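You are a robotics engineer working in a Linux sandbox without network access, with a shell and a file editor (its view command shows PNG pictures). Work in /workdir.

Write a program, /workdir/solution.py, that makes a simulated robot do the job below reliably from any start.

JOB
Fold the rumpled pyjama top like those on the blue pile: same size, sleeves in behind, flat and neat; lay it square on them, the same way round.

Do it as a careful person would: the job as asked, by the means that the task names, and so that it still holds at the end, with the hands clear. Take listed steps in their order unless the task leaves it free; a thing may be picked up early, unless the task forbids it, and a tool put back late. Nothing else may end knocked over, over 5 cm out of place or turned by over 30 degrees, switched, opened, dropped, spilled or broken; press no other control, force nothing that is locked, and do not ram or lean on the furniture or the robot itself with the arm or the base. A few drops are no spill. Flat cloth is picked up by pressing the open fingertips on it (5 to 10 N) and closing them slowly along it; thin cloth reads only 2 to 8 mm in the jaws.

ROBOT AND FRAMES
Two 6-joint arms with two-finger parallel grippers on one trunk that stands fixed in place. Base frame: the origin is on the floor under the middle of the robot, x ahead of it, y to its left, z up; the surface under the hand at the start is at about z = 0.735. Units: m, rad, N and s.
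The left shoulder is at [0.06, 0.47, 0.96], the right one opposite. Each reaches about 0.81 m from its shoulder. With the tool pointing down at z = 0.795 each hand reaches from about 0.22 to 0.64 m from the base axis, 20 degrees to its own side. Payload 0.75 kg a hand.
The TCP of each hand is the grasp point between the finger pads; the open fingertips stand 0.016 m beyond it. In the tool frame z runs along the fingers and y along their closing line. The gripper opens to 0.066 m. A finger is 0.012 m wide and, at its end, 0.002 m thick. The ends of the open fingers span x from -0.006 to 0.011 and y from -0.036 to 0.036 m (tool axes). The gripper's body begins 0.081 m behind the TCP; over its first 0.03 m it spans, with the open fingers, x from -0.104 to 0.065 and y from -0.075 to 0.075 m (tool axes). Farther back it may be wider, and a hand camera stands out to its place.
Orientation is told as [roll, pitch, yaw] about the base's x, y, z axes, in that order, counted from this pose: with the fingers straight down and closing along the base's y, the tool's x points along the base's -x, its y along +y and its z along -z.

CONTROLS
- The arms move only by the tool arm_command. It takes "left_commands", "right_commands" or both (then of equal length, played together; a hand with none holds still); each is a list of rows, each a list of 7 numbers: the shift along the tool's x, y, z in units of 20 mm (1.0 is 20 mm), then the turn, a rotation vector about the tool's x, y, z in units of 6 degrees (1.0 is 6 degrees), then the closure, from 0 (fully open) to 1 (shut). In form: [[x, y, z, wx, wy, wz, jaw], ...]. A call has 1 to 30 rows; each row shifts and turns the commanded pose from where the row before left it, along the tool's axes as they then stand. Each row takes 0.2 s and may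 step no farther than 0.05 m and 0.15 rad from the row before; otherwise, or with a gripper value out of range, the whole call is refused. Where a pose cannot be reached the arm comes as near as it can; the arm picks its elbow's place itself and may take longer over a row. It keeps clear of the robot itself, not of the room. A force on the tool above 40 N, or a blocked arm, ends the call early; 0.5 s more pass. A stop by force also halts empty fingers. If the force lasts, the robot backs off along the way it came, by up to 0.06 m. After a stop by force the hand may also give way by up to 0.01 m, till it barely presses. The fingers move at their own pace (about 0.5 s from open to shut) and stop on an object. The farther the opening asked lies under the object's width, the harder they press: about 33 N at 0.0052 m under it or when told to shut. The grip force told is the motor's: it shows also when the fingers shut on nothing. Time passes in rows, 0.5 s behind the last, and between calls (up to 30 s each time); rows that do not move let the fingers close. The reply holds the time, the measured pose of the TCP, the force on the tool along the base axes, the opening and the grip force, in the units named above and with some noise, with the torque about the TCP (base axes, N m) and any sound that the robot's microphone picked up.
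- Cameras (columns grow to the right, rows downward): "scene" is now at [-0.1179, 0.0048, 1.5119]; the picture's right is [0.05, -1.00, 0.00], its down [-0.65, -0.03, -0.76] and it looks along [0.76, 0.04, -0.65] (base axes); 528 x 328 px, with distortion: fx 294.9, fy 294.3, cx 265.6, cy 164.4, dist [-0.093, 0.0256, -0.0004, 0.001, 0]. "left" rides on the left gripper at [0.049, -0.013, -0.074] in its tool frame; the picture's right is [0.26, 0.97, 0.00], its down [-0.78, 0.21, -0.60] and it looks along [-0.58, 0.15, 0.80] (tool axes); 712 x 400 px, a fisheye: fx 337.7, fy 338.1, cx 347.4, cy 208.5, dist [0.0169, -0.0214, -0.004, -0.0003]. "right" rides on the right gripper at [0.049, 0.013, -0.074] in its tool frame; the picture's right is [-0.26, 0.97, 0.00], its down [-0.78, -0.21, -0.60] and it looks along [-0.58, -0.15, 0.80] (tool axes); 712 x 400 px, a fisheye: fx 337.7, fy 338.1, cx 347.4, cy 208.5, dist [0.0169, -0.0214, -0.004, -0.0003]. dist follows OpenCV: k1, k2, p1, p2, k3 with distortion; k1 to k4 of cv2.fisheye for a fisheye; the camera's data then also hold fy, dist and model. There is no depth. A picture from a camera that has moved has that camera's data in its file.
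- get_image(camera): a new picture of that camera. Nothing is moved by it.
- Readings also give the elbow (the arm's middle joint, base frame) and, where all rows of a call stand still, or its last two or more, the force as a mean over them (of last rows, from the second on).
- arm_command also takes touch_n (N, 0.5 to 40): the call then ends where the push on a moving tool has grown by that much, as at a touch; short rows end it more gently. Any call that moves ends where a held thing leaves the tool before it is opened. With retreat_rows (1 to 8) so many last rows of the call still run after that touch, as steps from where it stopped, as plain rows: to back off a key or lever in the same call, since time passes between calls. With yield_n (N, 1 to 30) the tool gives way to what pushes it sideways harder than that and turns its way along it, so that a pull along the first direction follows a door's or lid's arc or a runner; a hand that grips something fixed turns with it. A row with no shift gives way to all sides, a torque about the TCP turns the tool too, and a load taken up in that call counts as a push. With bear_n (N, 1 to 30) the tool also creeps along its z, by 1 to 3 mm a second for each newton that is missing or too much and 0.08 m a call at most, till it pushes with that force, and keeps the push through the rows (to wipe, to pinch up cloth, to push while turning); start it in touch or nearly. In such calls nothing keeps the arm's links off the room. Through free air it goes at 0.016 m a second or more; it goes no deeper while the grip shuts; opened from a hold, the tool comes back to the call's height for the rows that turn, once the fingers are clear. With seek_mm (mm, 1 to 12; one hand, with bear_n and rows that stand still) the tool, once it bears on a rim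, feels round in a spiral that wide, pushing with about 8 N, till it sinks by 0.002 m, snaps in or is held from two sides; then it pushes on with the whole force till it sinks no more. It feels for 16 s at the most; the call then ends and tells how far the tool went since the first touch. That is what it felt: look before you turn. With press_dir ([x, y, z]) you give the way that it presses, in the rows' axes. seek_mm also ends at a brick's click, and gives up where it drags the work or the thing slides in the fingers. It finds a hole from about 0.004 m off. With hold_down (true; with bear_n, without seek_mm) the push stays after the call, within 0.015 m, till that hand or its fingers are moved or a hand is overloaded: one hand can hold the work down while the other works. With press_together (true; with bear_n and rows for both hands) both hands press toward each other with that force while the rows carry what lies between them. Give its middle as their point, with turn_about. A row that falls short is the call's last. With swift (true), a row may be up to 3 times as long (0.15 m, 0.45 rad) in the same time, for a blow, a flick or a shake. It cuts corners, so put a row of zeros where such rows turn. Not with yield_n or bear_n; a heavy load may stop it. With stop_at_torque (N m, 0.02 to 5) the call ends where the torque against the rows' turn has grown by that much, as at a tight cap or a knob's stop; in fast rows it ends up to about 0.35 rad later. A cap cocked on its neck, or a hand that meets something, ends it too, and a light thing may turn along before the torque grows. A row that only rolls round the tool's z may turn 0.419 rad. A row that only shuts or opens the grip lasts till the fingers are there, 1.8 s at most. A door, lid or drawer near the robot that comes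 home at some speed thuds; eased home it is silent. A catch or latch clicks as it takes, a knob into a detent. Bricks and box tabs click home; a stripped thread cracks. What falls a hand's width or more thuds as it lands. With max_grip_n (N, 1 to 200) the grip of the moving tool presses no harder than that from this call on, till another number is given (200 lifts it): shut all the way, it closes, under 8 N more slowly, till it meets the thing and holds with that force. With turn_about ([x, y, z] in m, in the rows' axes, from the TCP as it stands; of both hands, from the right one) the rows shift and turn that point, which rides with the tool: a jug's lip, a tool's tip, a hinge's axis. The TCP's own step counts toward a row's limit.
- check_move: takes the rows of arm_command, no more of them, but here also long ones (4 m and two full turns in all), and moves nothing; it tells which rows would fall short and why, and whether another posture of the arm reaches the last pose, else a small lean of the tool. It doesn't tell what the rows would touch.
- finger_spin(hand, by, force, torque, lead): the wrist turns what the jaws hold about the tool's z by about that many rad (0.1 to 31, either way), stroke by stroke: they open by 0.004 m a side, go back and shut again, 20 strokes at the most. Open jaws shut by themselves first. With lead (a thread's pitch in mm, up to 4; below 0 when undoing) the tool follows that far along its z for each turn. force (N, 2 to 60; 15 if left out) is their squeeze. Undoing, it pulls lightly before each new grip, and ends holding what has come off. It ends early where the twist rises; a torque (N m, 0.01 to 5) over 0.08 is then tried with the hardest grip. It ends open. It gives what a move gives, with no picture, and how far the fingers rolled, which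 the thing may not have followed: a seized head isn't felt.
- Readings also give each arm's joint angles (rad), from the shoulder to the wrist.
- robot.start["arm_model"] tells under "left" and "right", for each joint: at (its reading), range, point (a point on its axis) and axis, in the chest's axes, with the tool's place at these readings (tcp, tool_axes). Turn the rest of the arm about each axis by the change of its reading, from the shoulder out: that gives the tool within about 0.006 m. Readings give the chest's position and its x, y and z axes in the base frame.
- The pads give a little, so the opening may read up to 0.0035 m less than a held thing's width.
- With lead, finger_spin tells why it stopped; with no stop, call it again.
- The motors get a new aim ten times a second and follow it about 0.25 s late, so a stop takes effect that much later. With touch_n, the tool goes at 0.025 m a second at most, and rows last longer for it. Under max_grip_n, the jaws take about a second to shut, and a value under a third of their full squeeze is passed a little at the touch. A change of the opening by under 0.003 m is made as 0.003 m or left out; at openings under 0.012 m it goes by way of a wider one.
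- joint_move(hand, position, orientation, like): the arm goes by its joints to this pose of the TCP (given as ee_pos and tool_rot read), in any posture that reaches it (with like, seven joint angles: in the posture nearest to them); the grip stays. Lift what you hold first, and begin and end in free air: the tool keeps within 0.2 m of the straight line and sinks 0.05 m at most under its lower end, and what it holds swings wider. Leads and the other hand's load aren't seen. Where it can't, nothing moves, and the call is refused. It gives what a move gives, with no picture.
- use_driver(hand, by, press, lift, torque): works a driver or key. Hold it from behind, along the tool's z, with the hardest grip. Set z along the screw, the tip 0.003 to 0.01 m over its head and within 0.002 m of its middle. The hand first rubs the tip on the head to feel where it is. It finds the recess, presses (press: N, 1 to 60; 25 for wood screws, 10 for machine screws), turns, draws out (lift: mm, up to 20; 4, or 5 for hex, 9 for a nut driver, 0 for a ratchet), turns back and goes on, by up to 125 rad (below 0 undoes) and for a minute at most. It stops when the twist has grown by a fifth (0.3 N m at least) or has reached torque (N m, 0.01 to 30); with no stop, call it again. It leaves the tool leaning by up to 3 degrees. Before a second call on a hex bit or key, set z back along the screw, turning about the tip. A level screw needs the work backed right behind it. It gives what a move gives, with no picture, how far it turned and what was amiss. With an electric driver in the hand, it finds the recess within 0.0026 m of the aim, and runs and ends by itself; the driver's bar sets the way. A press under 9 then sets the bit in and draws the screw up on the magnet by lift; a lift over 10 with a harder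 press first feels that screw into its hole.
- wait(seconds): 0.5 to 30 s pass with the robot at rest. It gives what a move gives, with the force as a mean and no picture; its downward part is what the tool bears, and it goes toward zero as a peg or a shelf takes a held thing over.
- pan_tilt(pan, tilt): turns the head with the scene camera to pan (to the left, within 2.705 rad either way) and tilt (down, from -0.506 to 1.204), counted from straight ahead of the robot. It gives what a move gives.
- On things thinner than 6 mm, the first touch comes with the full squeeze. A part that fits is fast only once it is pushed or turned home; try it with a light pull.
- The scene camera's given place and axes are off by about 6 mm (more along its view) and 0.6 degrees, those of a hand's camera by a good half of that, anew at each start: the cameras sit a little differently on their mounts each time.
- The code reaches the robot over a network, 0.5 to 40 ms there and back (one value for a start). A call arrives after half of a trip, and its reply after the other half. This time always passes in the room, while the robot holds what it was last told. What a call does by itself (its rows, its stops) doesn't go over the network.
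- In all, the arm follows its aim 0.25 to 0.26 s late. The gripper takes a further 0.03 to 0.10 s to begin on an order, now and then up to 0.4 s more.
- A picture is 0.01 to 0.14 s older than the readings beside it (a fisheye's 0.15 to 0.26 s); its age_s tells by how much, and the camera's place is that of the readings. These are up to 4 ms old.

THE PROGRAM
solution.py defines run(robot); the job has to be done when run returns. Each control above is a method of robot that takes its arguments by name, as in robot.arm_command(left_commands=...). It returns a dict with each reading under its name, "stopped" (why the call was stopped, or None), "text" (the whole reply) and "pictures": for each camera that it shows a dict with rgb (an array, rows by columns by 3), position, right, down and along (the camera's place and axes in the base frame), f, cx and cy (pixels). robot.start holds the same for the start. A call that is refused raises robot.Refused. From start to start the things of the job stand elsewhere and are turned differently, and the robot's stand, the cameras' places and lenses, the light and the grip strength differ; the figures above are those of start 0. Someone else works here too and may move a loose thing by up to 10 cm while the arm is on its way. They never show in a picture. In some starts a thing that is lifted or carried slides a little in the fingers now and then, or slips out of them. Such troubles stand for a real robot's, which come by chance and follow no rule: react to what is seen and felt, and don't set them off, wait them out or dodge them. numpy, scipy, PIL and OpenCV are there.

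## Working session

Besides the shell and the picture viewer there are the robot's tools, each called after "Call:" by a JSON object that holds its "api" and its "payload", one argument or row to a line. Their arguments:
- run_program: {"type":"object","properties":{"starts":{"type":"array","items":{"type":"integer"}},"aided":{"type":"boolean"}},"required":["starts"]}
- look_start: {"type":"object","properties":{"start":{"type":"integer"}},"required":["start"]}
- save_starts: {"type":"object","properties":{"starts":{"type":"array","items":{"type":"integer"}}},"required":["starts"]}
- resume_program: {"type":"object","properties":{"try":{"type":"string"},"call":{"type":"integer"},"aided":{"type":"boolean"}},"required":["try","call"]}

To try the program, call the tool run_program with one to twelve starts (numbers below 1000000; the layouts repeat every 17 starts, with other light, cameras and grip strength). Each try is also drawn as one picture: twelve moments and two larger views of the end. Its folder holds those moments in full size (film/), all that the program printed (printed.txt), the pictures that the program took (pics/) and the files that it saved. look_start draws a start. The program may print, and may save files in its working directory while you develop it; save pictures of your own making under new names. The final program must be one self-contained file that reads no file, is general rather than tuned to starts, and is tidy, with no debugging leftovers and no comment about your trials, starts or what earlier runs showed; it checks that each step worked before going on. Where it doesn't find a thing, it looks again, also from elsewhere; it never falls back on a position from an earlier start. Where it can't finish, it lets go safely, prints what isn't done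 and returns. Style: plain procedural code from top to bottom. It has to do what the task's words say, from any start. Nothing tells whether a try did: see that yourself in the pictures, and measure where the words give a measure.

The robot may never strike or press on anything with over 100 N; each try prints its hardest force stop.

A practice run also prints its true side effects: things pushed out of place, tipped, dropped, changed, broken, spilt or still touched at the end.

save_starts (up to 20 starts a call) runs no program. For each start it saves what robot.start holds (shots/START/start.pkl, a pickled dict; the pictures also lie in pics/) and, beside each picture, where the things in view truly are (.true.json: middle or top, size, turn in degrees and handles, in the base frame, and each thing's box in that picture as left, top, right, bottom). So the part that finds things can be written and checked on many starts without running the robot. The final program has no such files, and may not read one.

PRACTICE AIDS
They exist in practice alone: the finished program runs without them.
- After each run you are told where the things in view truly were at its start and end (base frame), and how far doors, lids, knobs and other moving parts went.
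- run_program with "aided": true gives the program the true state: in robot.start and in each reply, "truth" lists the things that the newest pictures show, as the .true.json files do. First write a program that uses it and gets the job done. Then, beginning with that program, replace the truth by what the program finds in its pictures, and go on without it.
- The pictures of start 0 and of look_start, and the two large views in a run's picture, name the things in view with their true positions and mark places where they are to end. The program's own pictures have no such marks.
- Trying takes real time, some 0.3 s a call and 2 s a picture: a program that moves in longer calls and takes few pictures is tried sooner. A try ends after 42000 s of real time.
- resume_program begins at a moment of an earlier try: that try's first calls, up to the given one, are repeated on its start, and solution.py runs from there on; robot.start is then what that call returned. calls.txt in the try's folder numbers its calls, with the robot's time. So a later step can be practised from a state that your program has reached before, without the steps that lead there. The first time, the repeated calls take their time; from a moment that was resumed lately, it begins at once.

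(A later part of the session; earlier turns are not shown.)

```bash
cd /workdir/dev; cat p1_core.py p2_table.py
```

```text
"""Spread a rumpled pyjama top, fold it like those on the pile and lay it on them."""
import cv2
import numpy as np
from scipy import ndimage, optimize
from scipy.spatial.transform import Rotation

HANDS = ("left", "right")
SIDE = {"left": 1.0, "right": -1.0}
OTHER = {"left": "right", "right": "left"}
SHOULDER = {"left": np.array([0.06, 0.47, 0.96]), "right": np.array([0.06, -0.47, 0.96])}
TOOL_DOWN = np.diag([-1.0, 1.0, -1.0])
UP = np.array([0.0, 0.0, 1.0])
FINGERTIP = np.array([0.0025, 0.0, 0.016])      # between the ends of the fingers, in the tool's axes
TOOL_LENGTH = 0.2       # wrist to TCP
ARM_LENGTH = 0.606      # shoulder to wrist
LEAST_BEND = 0.244      # half of what the elbow is kept bent
LEAST_RISE = 0.2        # of the upper arm
TCP_REACH = 0.765
MOST_ROLL = 2.88        # of the last joint
CHEST_FRONT = 0.25      # the hands have to stay ahead of this
FULL_OPENING = 0.066
TABLE_Z = 0.735

CELL = 0.002            # the map of the table: rows run along x, columns along y
MAP_X = np.arange(0.16, 0.92, CELL)
MAP_Y = np.arange(-0.50, 0.66, CELL)
MAP_XY = np.stack(np.meshgrid(MAP_X, MAP_Y, indexing="ij"), axis=-1)

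state = {}


# ---------------------------------------------------------------- geometry

def unit(v):
    return np.asarray(v, float) / (np.linalg.norm(v) + 1e-12)


def heading(v):
    return np.arctan2(v[1], v[0])


def direction(angle):
    return np.array([np.cos(angle), np.sin(angle)])


def wrap(angle):
    return (angle + np.pi) % (2 * np.pi) - np.pi


def at(xy, z):
    return np.array([xy[0], xy[1], z])


def arm_heading(hand, point):
    return heading(np.asarray(point)[:2] - SHOULDER[hand][:2])


def tool_axes(hand, point, angles):
    """The tool's axes from its outward tilt, sideways lean and twist, all counted from the arm's own plane."""
    tilt, lean, twist = angles
    turn = Rotation.from_euler("z", arm_heading(hand, point)) * Rotation.from_euler("YXZ", [-tilt, lean, twist])
    return turn.as_matrix() @ TOOL_DOWN


def tool_angles(hand, point, axes):
    turn = Rotation.from_euler("z", -arm_heading(hand, point)) * Rotation.from_matrix(axes @ TOOL_DOWN)
    return turn.as_euler("YXZ") * [-1, 1, 1]


def posture(hand, point, tilt, lean):
    """How much farther out the wrist could go, and how far it bends down from the forearm."""
    offset = point - SHOULDER[hand]
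    out = np.hypot(np.hypot(offset[0], offset[1]) - TOOL_LENGTH * np.sin(tilt) * np.cos(lean), TOOL_LENGTH * np.sin(lean))
    rise = offset[2] + TOOL_LENGTH * np.cos(tilt) * np.cos(lean)
    stretch, slope = np.hypot(out, rise), np.arctan2(rise, out)
    forearm = slope - np.arccos(np.minimum(stretch / ARM_LENGTH, 1.0))
    return ARM_LENGTH * np.cos(np.maximum(LEAST_BEND, LEAST_RISE - slope)) - stretch, forearm + np.pi / 2 - tilt


def possible_tilts(hand, point, lean):
    """The tilts at which neither the elbow nor the wrist is nearly straight."""
    tilts = np.arange(-0.9, 2.3, 0.002)
    spare, bend = posture(hand, point, tilts, lean)
    return tilts[(spare >= 0) & (np.hypot(bend, lean) >= 0.25) & (bend >= 0) & (bend <= 2.1)]


def within_reach(hand, point, angles):
    """The nearest pose that the arm takes with ease and without winding up its wrist."""
    offset = point - SHOULDER[hand]
    for reach in np.arange(TCP_REACH, 0.7, -0.002):
        point = SHOULDER[hand] + offset * min(1.0, reach / np.linalg.norm(offset))
        if len(possible_tilts(hand, point, 0.0)):
            break
    for lean in np.linspace(angles[1], 0.0, 41):
        tilts = possible_tilts(hand, point, lean)
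        if len(tilts):
            break
    tilt = np.clip(angles[0], tilts[0], tilts[-1]) if len(tilts) else angles[0]
    bend = posture(hand, point, tilt, lean)[1]
    wound = np.arctan2(np.sin(lean) * np.cos(bend), np.sin(bend)) + lean / 2
    return point, np.array([tilt, lean, np.clip(angles[2], -MOST_ROLL - wound, MOST_ROLL - wound)])


def tilted(tilt):
    return np.array([tilt, 0.0, 0.0])


def leaning(hand, point, yaw, lean):
    """The angles of a tool that is turned by yaw and whose fingers then lean along a level vector, by its length."""
    turn = Rotation.from_rotvec([lean[1], -lean[0], 0.0]) * Rotation.from_euler("z", yaw)
    return tool_angles(hand, point, turn.as_matrix() @ TOOL_DOWN)


# ---------------------------------------------------------------- motion

def measured(hand):
    reading = state["reading"]
    turn = Rotation.from_euler("xyz", reading[hand + "_tool_rot"]).as_matrix()
    return np.array(reading[hand + "_ee_pos"]), turn @ TOOL_DOWN


def aim_as_measured(hand):
    point, axes = measured(hand)
    state["aim"][hand] = (point, tool_angles(hand, point, axes))


def place(hand):
    return state["aim"][hand][0]


def angles_of(hand):
    return state["aim"][hand][1]


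def holding(hand, thickness=0.0006):
    return state["jaw"][hand] == 1.0 and thickness < state["reading"][hand + "_width"] < 0.025


def closure(opening):
    return 1.0 - opening / FULL_OPENING


def arm_angles(hand, point, angles):
    """How steeply the upper arm rises, and how much more steeply the forearm does."""
    wrist = point - TOOL_LENGTH * tool_axes(hand, point, angles)[:, 2] - SHOULDER[hand]
    half_bend = np.arccos(min(np.linalg.norm(wrist) / ARM_LENGTH, 1.0))
    return np.array([np.arctan2(wrist[2], np.hypot(wrist[0], wrist[1])) + half_bend, -2 * half_bend])


def with_lead(hand, point, angles):
    """The pose to command for this one: the shoulder and the elbow sag, and lag by their friction the way they turn."""
    axes, (upper, bend), ways = tool_axes(hand, point, angles), arm_angles(hand, point, angles), state["ways"][hand]
    ahead = at(direction(arm_heading(hand, point - TOOL_LENGTH * axes[:, 2])), 0.0)
    out = ARM_LENGTH / 2 * (np.cos(upper) + np.cos(upper + bend))
    elbow = SHOULDER[hand] + ARM_LENGTH / 2 * (np.cos(upper) * ahead + np.sin(upper) * UP)
    for joint, lead in ((elbow, 0.007 + 0.01 * ways[1]), (SHOULDER[hand], 0.058 * out - 0.007 + (0.012 + 0.022 * out) * ways[0])):
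        turn = Rotation.from_rotvec(lead * np.cross(ahead, UP)).as_matrix()
        point, axes = joint + turn @ (point - joint), turn @ axes
    return point, axes


def rows_for(paths, pressing):
    """The rows that take the hands through their paths; a step that the lead makes too long is split."""
    rows = {hand: [] for hand in paths}
    for waypoints in zip(*paths.values()):
        steps = {}
        for hand, (point, angles, jaw) in zip(paths, waypoints):
            start, axes = with_lead(hand, *state["aim"][hand])
            if not pressing:
                turning = arm_angles(hand, point, angles) - arm_angles(hand, *state["aim"][hand])
                state["ways"][hand] = np.clip(state["ways"][hand] + turning / 0.003, -1, 1)
            state["aim"][hand], state["jaw"][hand] = (point, angles), jaw
            end, end_axes = with_lead(hand, point, angles)
            steps[hand] = axes.T @ (end - start), Rotation.from_matrix(axes.T @ end_axes).as_rotvec()
        parts = 1 + int(max(max(np.linalg.norm(shift) / 0.0499, np.linalg.norm(turn) / 0.149) for shift, turn in steps.values()))
        for hand, (shift, turn) in steps.items():
            for part in range(parts):
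                row = np.hstack([Rotation.from_rotvec(-turn * part / parts).apply(shift) / 0.02, turn / np.radians(6)]) / parts
                rows[hand].append(row.tolist() + [float(state["jaw"][hand])])
    return rows


def play(paths, **options):
    """Run through the (point, angles, closure) of the hands' paths, a row for each; True if all were run."""
    rows = rows_for(paths, "bear_n" in options)
    for first in range(0, max(map(len, rows.values())), 30):
        commands = {hand + "_commands": rows[hand][first:first + 30] for hand in paths}
        reply = state["reading"] = state["robot"].arm_command(**commands, **options)
        if reply["stopped"] or "out of reach" in reply["text"]:
            for hand in paths:
                aim_as_measured(hand)
                state["ways"][hand] = np.full(2, -0.8)      # no lead: the commanded pose is now the measured one
            return False
    if "bear_n" in options:
        for hand in paths:
            state["aim"][hand] = (at(place(hand), measured(hand)[0][2]), angles_of(hand))
    return True


def follow(*legs, step=0.047, rest=0, **options):
    """Move through waypoints; each leg maps a hand to (point, angles) or (point, angles, closure)."""
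    hands = [hand for hand in HANDS if any(hand in leg for leg in legs)]
    last = {hand: np.hstack([*state["aim"][hand], state["jaw"][hand]]) for hand in hands}
    paths = {hand: [] for hand in hands}
    for leg in legs:
        fine, effort = {}, np.zeros(60)
        for hand in hands:
            goal = last[hand].copy()
            if hand in leg:
                goal[:4 + len(leg[hand])] = np.hstack(leg[hand])
            fine[hand] = np.linspace(last[hand], goal, 61)
            for row in fine[hand][1:]:
                row[:3], row[3:6] = within_reach(hand, row[:3], row[3:6])
            turns = Rotation.from_matrix([tool_axes(hand, row[:3], row[3:6]) for row in fine[hand]])
            effort = np.max([effort, np.linalg.norm(np.diff(fine[hand][:, :3], axis=0), axis=1) / step,
                             (turns[:-1].inv() * turns[1:]).magnitude() / 0.135], axis=0)
            last[hand] = fine[hand][-1]
        effort = np.append(0.0, np.cumsum(effort + 1e-6))
        for mark in np.linspace(0, effort[-1], int(np.ceil(effort[-1])) + 1)[1:]:
            for hand in hands:
                row = np.array([np.interp(mark, effort, column) for column in fine[hand].T])
                paths[hand].append((row[:3], row[3:6], float(np.clip(row[6], 0, 1))))
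    return play({hand: path + path[-1:] * rest for hand, path in paths.items()}, **options)


def take_bearings(hands):
    """Count the next moves from where the hands have really come to rest."""
    for hand in hands:
        state["aim"][hand] = (measured(hand)[0], angles_of(hand))


def settle(hands):
    """Move on by what the hands still lack of their aims."""
    goals = {hand: state["aim"][hand] for hand in hands}
    take_bearings(hands)
    if max(np.linalg.norm(place(hand) - goals[hand][0]) for hand in hands) > 0.004:
        follow(goals)


def rise(hands, height):
    """Go up; a stop on the way is only the joints' friction, so go on after it."""
    goals = {hand: (place(hand) + height * UP, angles_of(hand)) for hand in hands}
    if not follow(goals):
        follow(goals)


def set_jaws(hands, *closures, **options):
    """One row for each closure, with the hands standing still."""
    return play({hand: [(*state["aim"][hand], jaw) for jaw in closures] for hand in hands}, **options)


def parked(hand):
    return np.array([0.24, SIDE[hand] * 0.50, 1.03]), tilted(0.3), 0.0


def park(hands=HANDS):
    for _ in range(3):
        if all(np.linalg.norm(place(hand) - parked(hand)[0]) < 0.04 for hand in hands):
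            return
        follow({hand: parked(hand) for hand in hands}, rest=1)
        for hand in hands:
            aim_as_measured(hand)


def turn_head(pan, tilt):
    if state.get("head") != (pan, tilt):
        state["reading"] = state["robot"].pan_tilt(pan=pan, tilt=tilt)
        state["head"] = (pan, tilt)


# ---------------------------------------------------------------- pictures

def picture(camera):
    pic = dict(state["robot"].get_image(camera=camera)["pictures"][camera])
    pic["camera"] = camera
    if camera == "scene":
        pic["given"] = dict(pic)
        pic = remounted(pic, state["mount"])
    return pic


def remounted(pic, error):
    """The picture with its camera turned and shifted on its mount."""
    axes = camera_axes(pic["given"])
    right, down, along = Rotation.from_rotvec(error[:3]).as_matrix() @ axes
    return dict(pic, right=right, down=down, along=along, position=pic["given"]["position"] + error[3:] @ axes)


def add_sighting(pic, seen, found):
    """Correct the scene camera's mount with a point that it saw at one place and a hand found at another."""
    state["sightings"].append((pic, project(pic, seen), found))

    def misfit(error):
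        pixels = [(project(remounted(view, error), point) - pixel) / 1.5 for view, pixel, point in state["sightings"]]
        return np.hstack([*pixels, error[:3] / 0.012, error[3:] / 0.007])
    state["mount"] = optimize.least_squares(misfit, state["mount"], loss="soft_l1", x_scale=0.01).x


def camera_axes(pic):
    return np.stack([pic["right"], pic["down"], pic["along"]])


def project(pic, points):
    """Pixels (column, row) of points in the base frame."""
    local = (np.asarray(points, float) - pic["position"]) @ camera_axes(pic).T
    x, y, z = local[..., 0], local[..., 1], local[..., 2]
    k = pic["dist"]
    if pic["model"] == "fisheye":
        radius = np.hypot(x, y) + 1e-9
        angle = np.minimum(np.arctan2(radius, z), 1.4)
        scale = angle * (1 + k[0] * angle ** 2 + k[1] * angle ** 4 + k[2] * angle ** 6 + k[3] * angle ** 8) / radius
        u, v = x * scale, y * scale
    else:
        x, y = x / np.maximum(z, 1e-3), y / np.maximum(z, 1e-3)
        r2 = np.minimum(x * x + y * y, 2.0)
        scale = 1 + k[0] * r2 + k[1] * r2 ** 2 + k[4] * r2 ** 3
        u = x * scale + 2 * k[2] * x * y + k[3] * (r2 + 2 * x * x)
        v = y * scale + k[2] * (r2 + 2 * y * y) + 2 * k[3] * x * y
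    return np.stack([pic["f"] * u + pic["cx"], pic["fy"] * v + pic["cy"]], axis=-1)


def sample(pic, image, points, outside=0.0):
    """The image's values at the pixels of an array of points."""
    pixels = project(pic, points).astype(np.float32)
    shape = pixels.shape[:-1]
    pixels = pixels.reshape(shape[0], -1, 2)
    values = cv2.remap(image.astype(np.float32), pixels[..., 0], pixels[..., 1], cv2.INTER_LINEAR,
                       borderValue=outside)
    return values.reshape(shape + image.shape[2:])


def map_points(z):
    return np.dstack([MAP_XY, np.full(MAP_XY.shape[:2], z)])


def hues(pic):
    """Blue against red and against green, as logarithms, and the brightness."""
    rgb = cv2.GaussianBlur(pic["rgb"].astype(np.float32), (0, 0), 0.7 if pic["camera"] == "scene" else 1.3) + 4
    return np.log(rgb[..., 2] / rgb[..., 0]), np.log(rgb[..., 2] / rgb[..., 1]), rgb.mean(axis=2)


def learn_table_colour(pic):
    """Each camera has its own colour cast; the bare table serves as its grey card."""
    values = sample(pic, np.dstack(hues(pic)), map_points(TABLE_Z)[80:280:3, 130:500:3]).reshape(-1, 3)
    values = values[values[:, 2] > 0.6 * np.percentile(values[:, 2], 90)]
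    warm = values[values[:, 0] < np.percentile(values[:, 0], 20) + 0.12]
    state["cast"][pic["camera"]] = np.median(warm[:, :2], axis=0)


def blueness(pic):
    """About 0 on the table, the wall and the mat, 0.5 on the cloth's outline and 1 on the cloth."""
    red, green, _ = hues(pic)
    cast = state["cast"][pic["camera"]]
    return np.minimum((red - cast[0]) / 0.92, (green - cast[1] - 0.05) / 0.43)


def lit_pixels(pic):
    """All but the robot's own black parts and deep shade."""
    light = hues(pic)[2]
    return ndimage.binary_erosion(light > 0.28 * np.percentile(light, 90), iterations=1 if pic["camera"] == "scene" else 4)


def cloth_pixels(pic):
    blue = blueness(pic)
    sure = ndimage.binary_opening(blue > 0.68, np.ones((2, 2)))
    shaded = ndimage.binary_opening(blue > 0.46, np.ones((3, 3)))
    return ndimage.binary_dilation(sure, iterations=25, mask=shaded)


def largest(mask):
    labels, count = ndimage.label(mask)
    return labels == 1 + np.argmax(np.bincount(labels.ravel())[1:]) if count else mask


# ---------------------------------------------------------------- the table and the pile

PILE_SIZE = np.array([0.229, 0.189])    # along and across a folded top
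SEEN_SIZE = np.array([0.212, 0.177])    # the same between the edges that the camera makes out
NECKLINE = 0.012                        # from the tips of the collar to the mean of that edge
OUTLINE_STEPS = np.outer([0.06, 0.075, 0.06, 0.075], np.linspace(-1, 1, 7))
PILE_TOP = TABLE_Z + 0.042
THICKNESS = 0.013                       # of the freshly folded top


def pile_top():
    return PILE_TOP + THICKNESS * state["stacked"]


def table_picture(pan=0.1):
    turn_head(pan, 0.85)
    return picture("scene")


def cloth_map(pic, z):
    """Where the plane at height z looks blue, prints and creases included."""
    points = map_points(z)
    blue = sample(pic, blueness(pic), points)
    sure = ndimage.binary_opening(blue > 0.72, np.ones((3, 3))) & (MAP_XY[..., 0] > state.get("edge", 0.0) - 0.03)
    mask = ndimage.binary_dilation(sure, iterations=6, mask=blue > 0.52)
    holes, count = ndimage.label(ndimage.binary_fill_holes(mask) & ~mask)
    small = np.bincount(holes.ravel()) < 0.007 / CELL ** 2
    return mask | (small[holes] & (holes > 0)), blue


def print_map(mask, blue):
    """The pale print within the cloth."""
    return ndimage.binary_erosion(mask, iterations=5) & (blue < 0.62)


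def find_front_edge(pic):
    red, _, light = (sample(pic, layer, map_points(TABLE_Z))[:, 140:330] for layer in hues(pic))
    bare = (np.abs(red - state["cast"]["scene"][0]) < 0.2) & (light > 0.5 * np.median(light))
    return MAP_X[np.argmax(bare.mean(axis=1) > 0.5)]


def box_coordinates(centre, angle, points=MAP_XY):
    offset = points - centre
    return offset @ direction(angle), offset @ direction(angle + np.pi / 2)


def beyond_folded_top(along, across):
    return np.maximum(np.abs(along) - PILE_SIZE[0] / 2, np.abs(across) - PILE_SIZE[1] / 2)


def find_pile(pic, near=None):
    """Middle of the pile's top and the heading of its collar: a blue rectangle with the print on one half."""
    mask, blue = cloth_map(pic, pile_top())
    layers = [layer[::2, ::2].astype(np.float32) for layer in (mask, print_map(mask, blue))]
    grid = np.stack(np.meshgrid(*[np.arange(-45, 46) * 2 * CELL] * 2, indexing="ij"), axis=-1)
    best = (-np.inf,)
    angles, allowed = np.radians(np.arange(0, 360, 5)), 1.0
    if near:
        angles = near["angle"] + np.radians(np.arange(-30, 31, 1.5))
        allowed = np.linalg.norm(MAP_XY[::2, ::2] - near["centre"], axis=-1) < 0.12
    for angle in angles:
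        along, across = box_coordinates(0.0, angle, grid)
        outside = beyond_folded_top(along, across)
        rim, band = (outside < 0) & (outside > -0.025), (outside > 0.008) & (outside < 0.03)
        spot = np.abs(along + 0.05) + np.abs(across) < 0.05
        kernels = rim / rim.sum() - band / band.sum(), spot / spot.sum()
        score = allowed * sum(cv2.filter2D(layer, -1, kernel.astype(np.float32), borderType=cv2.BORDER_CONSTANT)
                              for layer, kernel in zip(layers, kernels))
        row, column = np.unravel_index(score.argmax(), score.shape)
        best = max(best, (score.max(), MAP_X[2 * row], MAP_Y[2 * column], wrap(angle)))
    return {"score": best[0], "centre": np.array(best[1:3]), "angle": best[3]}


def way_out(mask, inner, angle):
    """How far it is from a spot on the cloth to its outline, along a heading."""
    along, across = box_coordinates(inner, angle, MAP_XY[mask])
    return np.median([np.max(along[np.abs(across - way) < 0.003], initial=-0.1) for way in np.linspace(-0.012, 0.012, 5)])


def outline_of(pic, box, top):
    """How far the pile and what lies on it reach from the box's middle lines: toward the collar, left, back and right."""
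    mask = cloth_map(pic, top - 0.004)[0] & cloth_map(pic, TABLE_Z + 0.012)[0]
    labels, _ = ndimage.label(ndimage.binary_opening(mask, np.ones((3, 3))))
    mask = mask & (labels == labels.flat[np.linalg.norm(MAP_XY - box["centre"], axis=-1).argmin()])
    return np.array([[way_out(mask, box["centre"] + step * direction(angle + np.pi / 2), angle) for step in steps]
                     for angle, steps in zip(box["angle"] + np.arange(4) * np.pi / 2, OUTLINE_STEPS)])


def fitted_to_outline(pic, pile):
    """The pile's place taken from its edges, where these are all in view."""
    for _ in range(2):
        reach = outline_of(pic, pile, pile_top())
        ahead, left, back, right = reach.mean(axis=1)
        size = np.array([ahead + back + NECKLINE, left + right])
        if (np.abs(size - SEEN_SIZE) > 0.03).any():
            break
        turn = np.mean([np.polyfit(steps, side, 1)[0] for steps, side in zip(OUTLINE_STEPS[1:], reach[1:])])
        shift = (ahead + NECKLINE - back) * direction(pile["angle"]) + (left - right) * direction(pile["angle"] + np.pi / 2)
        pile = dict(pile, centre=pile["centre"] + shift / 2, angle=pile["angle"] - turn, size=size)
    return pile


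def pile_shadow(pic, pile, z, margin):
    """The part of the plane at height z that the pile hides from the camera."""
    hidden = np.zeros(MAP_XY.shape[:2], bool)
    eye = pic["position"]
    for level in np.linspace(TABLE_Z, pile_top(), 4):
        seen = eye[:2] + (MAP_XY - eye[:2]) * (eye[2] - level) / (eye[2] - z)
        hidden |= beyond_folded_top(*box_coordinates(pile["centre"], pile["angle"], seen)) < margin
    return hidden


def find_right_limit(pic):
    """The left end of the small things that stand to the right: they differ sharply from their surroundings."""
    light = np.clip(sample(pic, hues(pic)[2], map_points(TABLE_Z)), 0, 255).astype(np.uint8)
    around = cv2.medianBlur(light, 21).astype(float)
    busy = ndimage.uniform_filter((np.abs(light - around) > 0.2 * around).astype(float), 7) > 0.3
    busy &= ~ndimage.binary_dilation(cloth_map(pic, TABLE_Z)[0], iterations=12)
    busy &= (np.abs(MAP_XY[..., 0] - state["edge"] - 0.22) < 0.2) & (MAP_XY[..., 1] < 0)
    return max(MAP_XY[busy][:, 1], default=MAP_Y[0])


def locate_pile(pic):
    """Look for the pile near its last place, then anywhere; True if it was found."""
    for near in (state["pile"], None):
        pile = find_pile(pic, near)
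        note('pile', pile)
        if pile["score"] > (0.6 if state["stacked"] else 0.8):
            state["pile"] = fitted_to_outline(pic, pile)
            note('fine', state["pile"])
            return True
    return False


def view_of(pic, thickness=0.004):
    """The outline of the loose top in a picture of the table, and its print; None if it doesn't show."""
    z = TABLE_Z + 0.001 + thickness / 2
    mask, blue = cloth_map(pic, TABLE_Z + thickness)
    mask &= cloth_map(pic, TABLE_Z + 0.002)[0]
    hidden = pile_shadow(pic, state["pile"], z, 0.012)
    mask = largest(ndimage.binary_opening(mask & ~hidden, np.ones((3, 3))))
    if mask.sum() * CELL ** 2 < 0.008:
        return None
    return {"pic": pic, "mask": mask, "print": print_map(mask, blue), "hidden": hidden, "z": z}


def second_look(view):
    """A new picture from where the view was taken, to be laid over it."""
    return dict(view["pic"], rgb=picture("scene")["rgb"])


def right_end(pile):
    return pile["centre"][1] - PILE_SIZE / 2 @ np.abs(direction(np.pi / 2 - pile["angle"]))


def survey(thickness=0.004):
    """With the hands out of the way, find the pile, the free lane beside it and the loose top."""
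    park()
    for pan in (0.1, 0.4, -0.2):
        pic = table_picture(pan)
        first = remounted(state.setdefault("first_picture", pic), state["mount"])
        state["edge"] = max(find_front_edge(first), CHEST_FRONT)
        view = (locate_pile(pic) or state["pile"]) and view_of(pic, thickness)
        if view:
            state["lane"] = (find_right_limit(first), right_end(state["pile"]))
            return view
    return None
```

```bash
cd /workdir/dev; cat p2_zfit.py p3_air.py p4_pinch.py
```

```text
# ---------------------------------------------------------------- the shape of the top

LENGTH, BODY, FOLD_LINE = 0.42, 0.155, 0.087      # BODY and FOLD_LINE are counted from the middle
COLLAR_RIGHT = -np.pi / 2
NEAR, FAR = -1, 1       # the sides of a top whose collar points to the right
PRINT_SPOT = (0.0, -0.152)
# One half of the outline, as (to the left, toward the collar) from the nape, with the name of the stretch before it.
OPEN_SHAPE = [((0.0, 0.0), ""), ((0.03, 0.002), "neck"), ((0.05, 0.012), "neck"), ((0.065, 0.0), "neck"),
              ((0.145, -0.036), "shoulder"), ((0.245, -0.098), "sleeve"), ((0.193, -0.178), "sleeve"),
              ((BODY, -0.165), "sleeve"), ((BODY, -LENGTH), "side"), ((0.0, -LENGTH), "hem")]
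STRIP_SHAPE = OPEN_SHAPE[:4] + [((FOLD_LINE, -0.014), "shoulder"), ((FOLD_LINE, -LENGTH), "side"), ((0.0, -LENGTH), "hem")]


def on_top(fit, points):
    """Table positions of points given as (to the left, toward the collar) from the nape."""
    axes = np.stack([direction(fit["angle"] + np.pi / 2), direction(fit["angle"])])
    return fit["nape"] + (np.asarray(points) * fit["scale"]) @ axes


def in_top(fit, points):
    along, across = box_coordinates(fit["nape"], fit["angle"], points)
    return np.stack([across, along], axis=-1) / fit["scale"]


def lookup(layer, points):
    cells = (np.asarray(points) - MAP_XY[0, 0]) / CELL
    return ndimage.map_coordinates(np.asarray(layer, float), np.moveaxis(cells, -1, 0), order=1, mode="nearest")


def depth_in(mask):
    """The distance from the outline: above 0 inside, below 0 outside."""
    return CELL * ndimage.gaussian_filter(ndimage.distance_transform_edt(mask) - ndimage.distance_transform_edt(~mask), 1)


def half_shape(side, folded):
    return STRIP_SHAPE if side in folded else OPEN_SHAPE


def outline_samples(folded):
    """Points along the outline of a top with these sides folded in, their outward normals and their (name, side)."""
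    points, normals, names = [], [], []
    for side in (1, -1):
        shape = half_shape(side, folded)
        for (start, _), (end, name) in zip(shape, shape[1:]):
            edge = np.subtract(end, start)
            count = int(np.ceil(np.linalg.norm(edge) / 0.008))
            for share in (np.arange(count) + 0.5) / count:
                points.append((start + share * edge) * [side, 1])
                normals.append(unit([-edge[1], edge[0]]) * [side, 1])
                names.append((name, side))
    return np.array(points), np.array(normals), names


def rough_fits(mask, folded, angles):
    """The best place of the shape for each angle, as (score, angle, nape)."""
    polygon = [(side * a, b + 0.2) for side in (1, -1) for (a, b), _ in half_shape(side, folded)[::side]]
    image, step = mask[::2, ::2].astype(np.float32), 2 * CELL
    for angle in angles:
        corners = on_top({"nape": 0.0, "angle": angle, "scale": 1.0}, polygon) / step + 75
        inside = cv2.fillPoly(np.zeros((151, 151), np.uint8), [np.round(corners[:, ::-1]).astype(np.int32)], 1)
        depth = ndimage.distance_transform_edt(inside) - ndimage.distance_transform_edt(1 - inside)
        kernel = np.clip(depth / 2, -1, 1) * np.clip(2 - np.abs(depth) / 3, 0, 1) + 0.3 * inside
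        score = cv2.filter2D(image, -1, kernel.astype(np.float32), borderType=cv2.BORDER_CONSTANT)
        row, column = np.unravel_index(score.argmax(), score.shape)
        yield score.max(), angle, MAP_XY[2 * row, 2 * column] + 0.2 * direction(angle)


def fit_top(mask, folded, near_angle, leeway=0.53):
    """Where the top lies, and for each (name, side) how much of that stretch of its outline shows."""
    angles = near_angle + np.arange(-leeway, leeway, 0.088)
    depth = depth_in(mask)
    points, normals, names = outline_samples(folded)

    def as_fit(values):
        return {"nape": values[:2], "angle": values[2], "scale": 1 + [0.02, 0.06] * np.tanh(values[3:])}

    def showing(values, tolerance):
        inner, rim, outer = (lookup(depth, on_top(as_fit(values), points + way * normals)) for way in (-0.008, 0, 0.008))
        return (np.abs(rim) < tolerance) & (inner - outer > 0.009)

    fits = []
    for _, angle, nape in sorted(rough_fits(mask, folded, angles), key=lambda fit: -fit[0])[:6]:
        values = np.array([*nape, angle, 0.0, 0.0])
        for tolerance in (0.02, 0.012, 0.008):
            rim = points[showing(values, tolerance)]
            values = optimize.least_squares(
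                lambda v: np.hstack([lookup(depth, on_top(as_fit(v), rim)) / 0.004, 2 * v[3:]]),
                values, loss="soft_l1", x_scale=[0.01, 0.01, 0.05, 1, 1], max_nfev=15).x
        shown = showing(values, np.array([0.022 if name == "side" else 0.013 for name, _ in names]))
        parts = {part: np.mean([seen for seen, name in zip(shown, names) if name == part]) for part in set(names)}
        fits.append(dict(as_fit(values), score=showing(values, 0.008).mean(), shows=parts, folded=folded))
    return max(fits, key=lambda fit: fit["score"])


def collar_middle(mask, fit):
    """How far to the left of the fitted nape the collar lies: its two tips stand out from the outline."""
    def reach(across):
        points = np.stack(np.meshgrid(across, np.arange(-0.04, 0.04, 0.001), indexing="ij"), axis=-1)
        return 0.001 * lookup(mask, on_top(fit, points)).sum(axis=1)
    ways = np.arange(-0.045, 0.046, 0.001)
    score = sum(np.clip(reach(ways + tip) - reach(ways + tip + beside), -0.01, 0.01)
                for tip in (-0.051, 0.051) for beside in (-0.02, -0.01, 0.01, 0.02))
    return ways[ndimage.gaussian_filter(score, 2).argmax()]


def beside_collar(mask, fit):
    """How far the cloth reaches from the middle of the collar to the near side and to the far side."""
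    spot = on_top(fit, (collar_middle(mask, fit), -0.06))
    return [way_out(mask, spot, fit["angle"] + side * np.pi / 2) for side in (NEAR, FAR)]


def tip_of(mask, way):
    """The cloth's farthest point in a direction, and the middle of the cloth around that point."""
    cloth = MAP_XY[mask]
    tip = cloth[np.argmax(cloth @ way)]
    return tip, cloth[np.linalg.norm(cloth - tip, axis=1) < 0.045].mean(axis=0)


def face_up(view, fit):
    near = np.linalg.norm(in_top(fit, MAP_XY[view["print"]]) - PRINT_SPOT, axis=1) < 0.05
    return near.sum() * CELL ** 2 > 0.0001


# ---------------------------------------------------------------- shaking out the heap

REACHING = tilted(1.25)
DIAGONAL = 0.495        # from a cuff to the opposite corner of the hem


def hang_pose(hand, z):
    return np.array([0.4, 0.05 if hand == "left" else -0.1, z]), tilted(1.4)


def ready_pose(hand, z):
    return np.array([0.38, SIDE[hand] * 0.16, z]), tilted(1.1), 0.0


def grab(hand, spot, z):
    """Shut the fingers on loose cloth with their tips at this height and lift it a little; True if they hold it."""
    point = at(spot, z + FINGERTIP[2])
    angles = within_reach(hand, point + 0.05 * UP, tilted(0.0))[1]
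    follow({hand: (point + 0.13 * UP, angles)}, {hand: (point + 0.03 * UP, angles)}, {hand: (point, angles)})
    set_jaws([hand], 0.35, 0.7, 1.0)
    rise([hand], 0.15)
    if not holding(hand):
        set_jaws([hand], 0.0)
    return holding(hand)


def pick_heap():
    """Take a shallow hold in the middle of whatever lies there; the hand that has it, or None."""
    for height in (0.027, 0.01, 0.001):
        view = survey(0.006 + height)
        if view is None:
            continue
        depth = ndimage.distance_transform_edt(view["mask"])
        spot = MAP_XY[np.unravel_index(depth.argmax(), depth.shape)]
        hand = "left" if np.linalg.norm(spot - SHOULDER["left"][:2]) < 0.7 or spot[1] > 0 else "right"
        if grab(hand, spot, TABLE_Z + height):
            return hand
    return None


def before_pile(pic, points, margin):
    """Which points the camera sees with the pile behind them."""
    eye, pile = pic["position"], state["pile"]
    behind = eye[:2] + (points - eye)[..., :2] * (eye[2] - PILE_TOP) / np.maximum(eye[2] - points[..., 2:], 0.001)
    return beyond_folded_top(*box_coordinates(pile["centre"], pile["angle"], behind)) < margin


def lowest_in_scene(holder):
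    """Roughly where the lower end of what hangs from the hand is; None if nothing shows."""
    turn_head(0.0, 0.52)
    pic = picture("scene")
    drop, aside = np.meshgrid(np.arange(0, 0.66, 0.002), np.arange(-0.14, 0.14, 0.002), indexing="ij")
    grid = measured(holder)[0] + np.dstack([np.zeros(drop.shape), aside, -drop])
    blue = ndimage.binary_closing(sample(pic, cloth_pixels(pic), grid) > 0.5, iterations=4)
    labels, _ = ndimage.label(blue & ~before_pile(pic, grid, 0.06))
    upper = labels[20:80]
    if not upper.any():
        return None
    cloth = labels == np.bincount(upper[upper > 0]).argmax()
    last = np.flatnonzero(cloth.any(axis=1))[-1]
    return at(grid[last - 3:last + 1][cloth[last - 3:last + 1]].mean(axis=0), grid[last, 0, 2])


def lowest_from_hand(hand, tip, back, under, width, height):
    """Point the fingers at the tip, or so far under it; the camera's place, and the lowest cloth in a window there."""
    point = tip
    for _ in range(3):
        point = tip - under * UP - back * tool_axes(hand, *within_reach(hand, point, REACHING))[:, 2]
    follow({hand: (at(point, max(point[2], 0.86)), REACHING, 0.0)}, rest=1)
    pic = picture(hand)
    up, across = np.meshgrid(np.arange(-height, height, 0.001), np.arange(-width, width, 0.001), indexing="ij")
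    grid = tip + up[..., None] * UP + across[..., None] * np.cross(UP, unit((tip - pic["position"]) * [1, 1, 0]))
    red, green, light = hues(pic)
    red, green = red - state["cast"][hand][0], green - state["cast"][hand][1]
    blue = ndimage.binary_opening((red > 0.42) & (green > 0.36 * red) & (light > 11), np.ones((5, 5)))
    labels, _ = ndimage.label((sample(pic, blue, grid) > 0.5) & ~before_pile(pic, grid, 0.13))
    cloth = (np.bincount(labels.ravel()) > 60)[labels] & (labels > 0)
    if not cloth.any():
        return pic["position"], None
    first = np.argmax(cloth.any(axis=1))
    low = cloth & (up < up[first, 0] + 0.012)
    labels, _ = ndimage.label(low)
    end = grid[labels == labels[first].max()]
    return pic["position"], at(end.mean(axis=0), grid[first, 0, 2])


def find_lowest(holder):
    """The lowest tip of what hangs from the holder, as the free hand sees it from above, from below and from close by."""
    hand, tip = OTHER[holder], lowest_in_scene(holder)
    if tip is None or not holding(holder):
        return None
    for _ in range(4):
        upper, seen = lowest_from_hand(hand, tip, 0.13, -0.005, 0.13, 0.1)
        level, tip = tip[2], tip + 0.1 * UP if seen is None else seen
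        if abs(tip[2] - level) < 0.025:
            break
    else:
        return None
    lower, seen = lowest_from_hand(hand, tip, 0.1, 0.06, 0.035, 0.055)
    if seen is not None:
        share = np.linalg.lstsq(np.column_stack([tip - upper, lower - seen]), lower - upper, rcond=None)[0][0]
        tip = upper + np.clip(share, 0.6, 1.55) * (tip - upper)
    seen = lowest_from_hand(hand, tip, 0.05, 0.01, 0.025, 0.03)[1]
    return tip if seen is None else seen


def hands_apart():
    return np.linalg.norm(measured("left")[0] - measured("right")[0])


def take_lowest(holder):
    """With the free hand, take the lowest tip of what hangs from the holder; the length between them, or None."""
    hand = OTHER[holder]
    for depth, beyond in ((0.024, -0.006), (0.03, -0.02), (0.036, 0.006)):
        state["reading"] = state["robot"].wait(seconds=1.0)
        tip = find_lowest(holder)
        if tip is None:
            return None
        grip = tip + depth * UP + beyond * measured(hand)[1][:, 2]
        take_bearings([hand])
        follow({hand: (grip - (depth + 0.016) * UP, REACHING)}, {hand: (grip, REACHING)}, step=0.03)
        settle([hand])
        set_jaws([hand], 1.0)
        if holding(hand):
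            return hands_apart()
        follow({hand: (grip - 0.05 * UP, REACHING, 0.0)}, {hand: ready_pose(hand, grip[2] - 0.03)})
    return None


def abreast(x, y, z, gap, tilt):
    """Both hands side by side, gap apart."""
    return {hand: (np.array([x, y + SIDE[hand] * gap / 2, z]), tilted(tilt)) for hand in HANDS}


def hand_over(giver, length):
    """Let go with one hand, so that the cloth swings down clear of the other and then hangs from it."""
    taker = OTHER[giver]
    follow(abreast(0.43, 0.0, 1.3, 0.85 * length, 1.3))
    set_jaws([giver], 0.0)
    follow({giver: (place(giver) + [-0.04, SIDE[giver] * 0.08, 0.0], angles_of(giver))},
           {giver: ready_pose(giver, 1.08), taker: hang_pose(taker, 1.5)})
    return taker


def let_go(hands=HANDS, back=0.0):
    """Open the hands, draw the fingers back along their length and rise."""
    set_jaws(hands, 0.5)
    if back:
        follow({hand: (place(hand) - back * measured(hand)[1][:, 2], angles_of(hand)) for hand in hands}, step=0.025)
    rise(hands, 0.09 - back)


def put_down():
    """Lower whatever the hands hold onto the free part of the table and let go."""
    holders = [hand for hand in HANDS if holding(hand)]
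    if holders:
        poses = abreast(state["edge"] + 0.2, np.mean(state["lane"]), TABLE_Z + 0.1,
                        min(hands_apart(), 0.3) * (len(holders) - 1), 0.5)
        follow({hand: (at(pose[0], max(place(hand)[2], 1.28)), tilted(1.0)) if hand in holders else parked(hand)
                for hand, pose in poses.items()}, {hand: poses[hand] for hand in holders})
        set_jaws(holders, 0.0)
        rise(holders, 0.12)


def hanging_widths():
    """How wide the top is a little below the hands that stretch it, and farther down."""
    pic, middle = table_picture(), (measured("left")[0] + measured("right")[0]) / 2
    drop, aside = np.meshgrid([0.11, 0.2], np.arange(-0.25, 0.25, 0.002), indexing="ij")
    lines = middle + np.dstack([np.full(drop.shape, 0.02), aside, -drop])
    widths = 0.002 * sample(pic, ndimage.binary_fill_holes(cloth_pixels(pic)), lines).sum(axis=1)
    note('hanging', *widths)
    return widths


def shake_out(holder, by_tip):
    """Hang the top from its lowest tips in turn till it hangs wide between two far ends; their distance, or None."""
    follow({holder: hang_pose(holder, 1.5 if by_tip else 1.4), OTHER[holder]: ready_pose(OTHER[holder], 1.12)})
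    for turns_left in (2, 1, 0) if by_tip else (3, 2, 1, 0):
        length = take_lowest(holder)
        if length is None:
            break
        gap = min(length + 0.06, DIAGONAL)
        if turns_left < 3:
            follow(abreast(0.5, -0.04, 1.22, gap, 1.2), rest=2)
            if not turns_left or length > 0.385 and hanging_widths()[1] > 0.12:
                return gap
        holder = hand_over(holder, length)
    put_down()
    return None


# ---------------------------------------------------------------- pinching cloth off the table

WIGGLE = 0.0012         # a row that only shuts the grip would wait for the fingers
PRESS_DRIFT = 0.003     # the soft arm gives way outward when it presses
APART = 0.18            # the lean that makes room for two hands close together
TWO_LAYERS, BOTH_HALVES = 0.0022, 0.0048    # the least that these read in the jaws, pinched into a ridge


def tip_pose(hand, spot, height, yaw, lean):
    """The pose that puts the fingertips at this height over the spot, leaning more than asked if it has to."""
    tips, lean = at(spot, TABLE_Z + height), np.array(lean, float)
    point = tips + FINGERTIP[2] * UP
    while (unit(lean) @ direction(arm_heading(hand, tips)) > 0.65 and np.linalg.norm(lean) < 0.8 + 2 * height
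           and posture(hand, point, *leaning(hand, tips, yaw, lean)[:2])[0] < 0):
        lean += 0.02 * unit(lean)
    angles = within_reach(hand, point, leaning(hand, tips, yaw, lean))[1]
    return tips - tool_axes(hand, tips, angles) @ FINGERTIP, angles


def plan_grip(hand, spot, closing, opening, leeway, facing=None, dip=0.0):
    """The most upright grip that closes along a heading, the fingertip on that side lower by the angle `dip`; or None."""
    point, radial = at(spot, TABLE_Z + 0.035), arm_heading(hand, spot)
    facing, least = (radial, 0.0) if facing is None else (facing, APART)
    grips = []
    for miss in np.linspace(-leeway, leeway, 11):
        yaw, out = facing + wrap(2 * (closing + miss + np.pi / 2 - facing)) / 2, direction(closing + miss)
        for pitch in np.arange(least, 0.81, 0.02) if np.cos(yaw - radial) > 0 else -np.arange(least, 0.55, 0.02):
            lean = pitch * direction(yaw) - dip * out
            angles = leaning(hand, point, yaw, lean)
            if posture(hand, point, *angles[:2])[0] > 0.008 and abs(angles[2]) < MOST_ROLL:
                grips.append({"spot": np.array(spot), "yaw": yaw, "lean": lean, "out": out, "dip": dip,
                              "opening": opening, "cost": pitch ** 2 + miss ** 2})
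                break
    return min(grips, key=lambda grip: grip["cost"], default=None)


def plan_edge_grip(hand, inner, out, opening, leeway, facing=None, dip=0.0):
    """A grip with one fingertip on the inner spot and the other beyond the cloth's edge, toward the heading `out`."""
    grip = plan_grip(hand, inner + opening / 2 * direction(out), out, opening, leeway, facing, dip)
    return grip and dict(grip, spot=inner + opening / 2 * grip["out"], inner=inner)


def grip_pose(hand, grip, height, shift=0.0):
    return tip_pose(hand, grip["spot"] + shift, height, grip["yaw"], grip["lean"])


def find_again(pic, view, spot, expected=(0.0, 0.0), span=35):
    """How far from its place in the view a picture shows the cloth around a spot (within span mm of the expected)."""
    wide = np.stack(np.meshgrid(*[np.arange(-85 - span, 86 + span) * 0.001] * 2, indexing="ij"), axis=-1)
    near = wide[span:-span, span:-span]
    points = np.dstack([spot + expected + near, np.full(near.shape[:2], view["z"])])
    blue = sample(pic, blueness(pic), points)
    usable = (sample(pic, lit_pixels(pic), points) > 0.9) & (points[..., 0] > state["edge"] + 0.01)
    usable &= lookup(ndimage.binary_dilation(view["hidden"], iterations=8), points[..., :2]) < 0.5
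    seen = usable * ((blue > 0.6) * 1.0 - (blue < 0.25)) * np.exp(-(near ** 2).sum(axis=-1) / 0.08 ** 2)
    known = np.clip(lookup(depth_in(view["mask"]), spot + wide) / 0.004, -1, 1)
    shifts = wide[85:-85, 85:-85]
    score = cv2.matchTemplate(known.astype(np.float32), seen.astype(np.float32), cv2.TM_CCORR)
    score -= 300 * ((shifts / (0.001 * span)) ** 2).sum(axis=-1)
    best = np.unravel_index(score.argmax(), score.shape)
    return expected - shifts[best] if score[best] > 0.75 * np.abs(seen).sum() else None


def hover(grips, view):
    """Bring the hands over their spots and correct these with the hands' own cameras; False if the cloth has moved."""
    follow({hand: (*grip_pose(hand, grip, 0.13), closure(grip["opening"])) for hand, grip in grips.items()},
           {hand: grip_pose(hand, grip, 0.045) for hand, grip in grips.items()}, rest=1)
    offsets = {hand: find_again(picture(hand), view, grip["spot"]) for hand, grip in grips.items()}
    if any(offset is None for offset in offsets.values()):
        return False
    steep = [hand for hand, grip in grips.items() if np.linalg.norm(grip["lean"]) < 0.38]      # a shallow view counts for less
    for hand, grip in grips.items():
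        grip["offset"] = offsets[hand] if hand in steep else 0.3 * offsets[hand] + 0.6 * sum(offsets[other] for other in steep)
        add_sighting(view["pic"], at(grip["spot"], view["z"]), at(grip["spot"] + grip["offset"], view["z"]))
        grip["spot"] = grip["spot"] + grip["offset"]
    take_bearings(grips)
    return True


def closing_pose(hand, grip, z, share):
    """The pose with this share of the opening left. To scoop, the inner fingertip stays and the outer one runs along the table."""
    scoop, half = grip.get("scoop", 0.0), grip["opening"] / 2
    dip = grip["dip"] + scoop * (1 - share)
    shift = -PRESS_DRIFT * direction(arm_heading(hand, grip["spot"])) - (scoop > 0) * (1 - share) * half * grip["out"]
    height = z - TABLE_Z - half * (grip["dip"] - share * dip)
    return tip_pose(hand, grip["spot"] + shift, height, grip["yaw"], grip["lean"] - (dip - grip["dip"]) * grip["out"])


def scooping(grips):
    return any("scoop" in grip for grip in grips.values())


def set_down(grips, z):
    """Set the open fingertips down on cloth at height z."""
    follow(*[{hand: (*closing_pose(hand, grip, z + height, 1.0), closure(grip["opening"])) for hand, grip in grips.items()}
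             for height in (0.028, -0.001)], step=0.016)


def press_and_close(grips, z):
    """Press the fingertips on the cloth and close them slowly."""
    steps, force = (9, 5.0) if scooping(grips) else (6, 7.0)
    paths = {hand: [] for hand in grips}
    for row, share in enumerate([1.0] * 4 + [*np.linspace(1, 0.3 * 6 / steps, steps), 0.0]):
        for hand, grip in grips.items():
            point, angles = closing_pose(hand, grip, z - 0.001, share)
            paths[hand].append((point + WIGGLE * measured(hand)[1][:, 0] * (share < 1 and row % 2), angles, closure(share * grip["opening"])))
    down = unit(sum(-measured(hand)[1][2] for hand in grips))
    if not play(paths, bear_n=force, press_dir=[float(v) for v in down]):
        if state["reading"]["stopped"] and len(grips) > 1:
            follow({hand: (place(hand) + 0.01 * UP, angles_of(hand), closure(grip["opening"])) for hand, grip in grips.items()})
        else:
            set_jaws(grips, 1.0)


def pinch(grips, view, wanted=TWO_LAYERS, needed=0.0006):
    """Pinch the cloth, again where less than wanted is caught; let go and rise if it is still less than needed."""
    if None not in grips.values() and hover(grips, view):
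        set_down(grips, view["z"])
        for some in [{hand: grip} for hand, grip in grips.items()] if scooping(grips) else [grips]:
            press_and_close(some, view["z"])
        for hand, grip in grips.items():
            for _ in range(1 + scooping(grips)):
                if holding(hand, wanted):
                    break
                follow({hand: (place(hand) + 0.003 * UP, angles_of(hand), min(state["jaw"][hand], closure(0.015)))})
                if "inward" in grip:
                    grip.update(spot=grip["spot"] + grip["inward"], inner=grip["inner"] + grip["inward"])
                set_down({hand: grip}, view["z"])
                press_and_close({hand: grip}, view["z"])
        if all(holding(hand, needed) for hand in grips):
            for hand, grip in grips.items():
                grip["spot"] = (measured(hand)[0] + measured(hand)[1] @ FINGERTIP)[:2]
            return True
    let_go(grips)
    return False


def wipe_off(ways, length):
    """Open the leading finger away from the held ends and draw the other over them, which lays them out; then rise."""
    def pose(hand, ahead, up, opening):
        point, angles = within_reach(hand, place(hand) + at(ahead * ways[hand], up), angles_of(hand))
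        slope = abs(tool_axes(hand, point, angles)[2, 1])
        return point + slope * (opening - 0.02) / 2 * UP, angles, closure(opening)
    follow(*[{hand: pose(hand, *step) for hand in ways}
             for step in ((0.002, 0.0, 0.02), (0.004, 0.0, 0.022), (0.026, 0.002, 0.05), (length, 0.012, 0.05))], step=0.014)
    rise(ways, 0.08)
```

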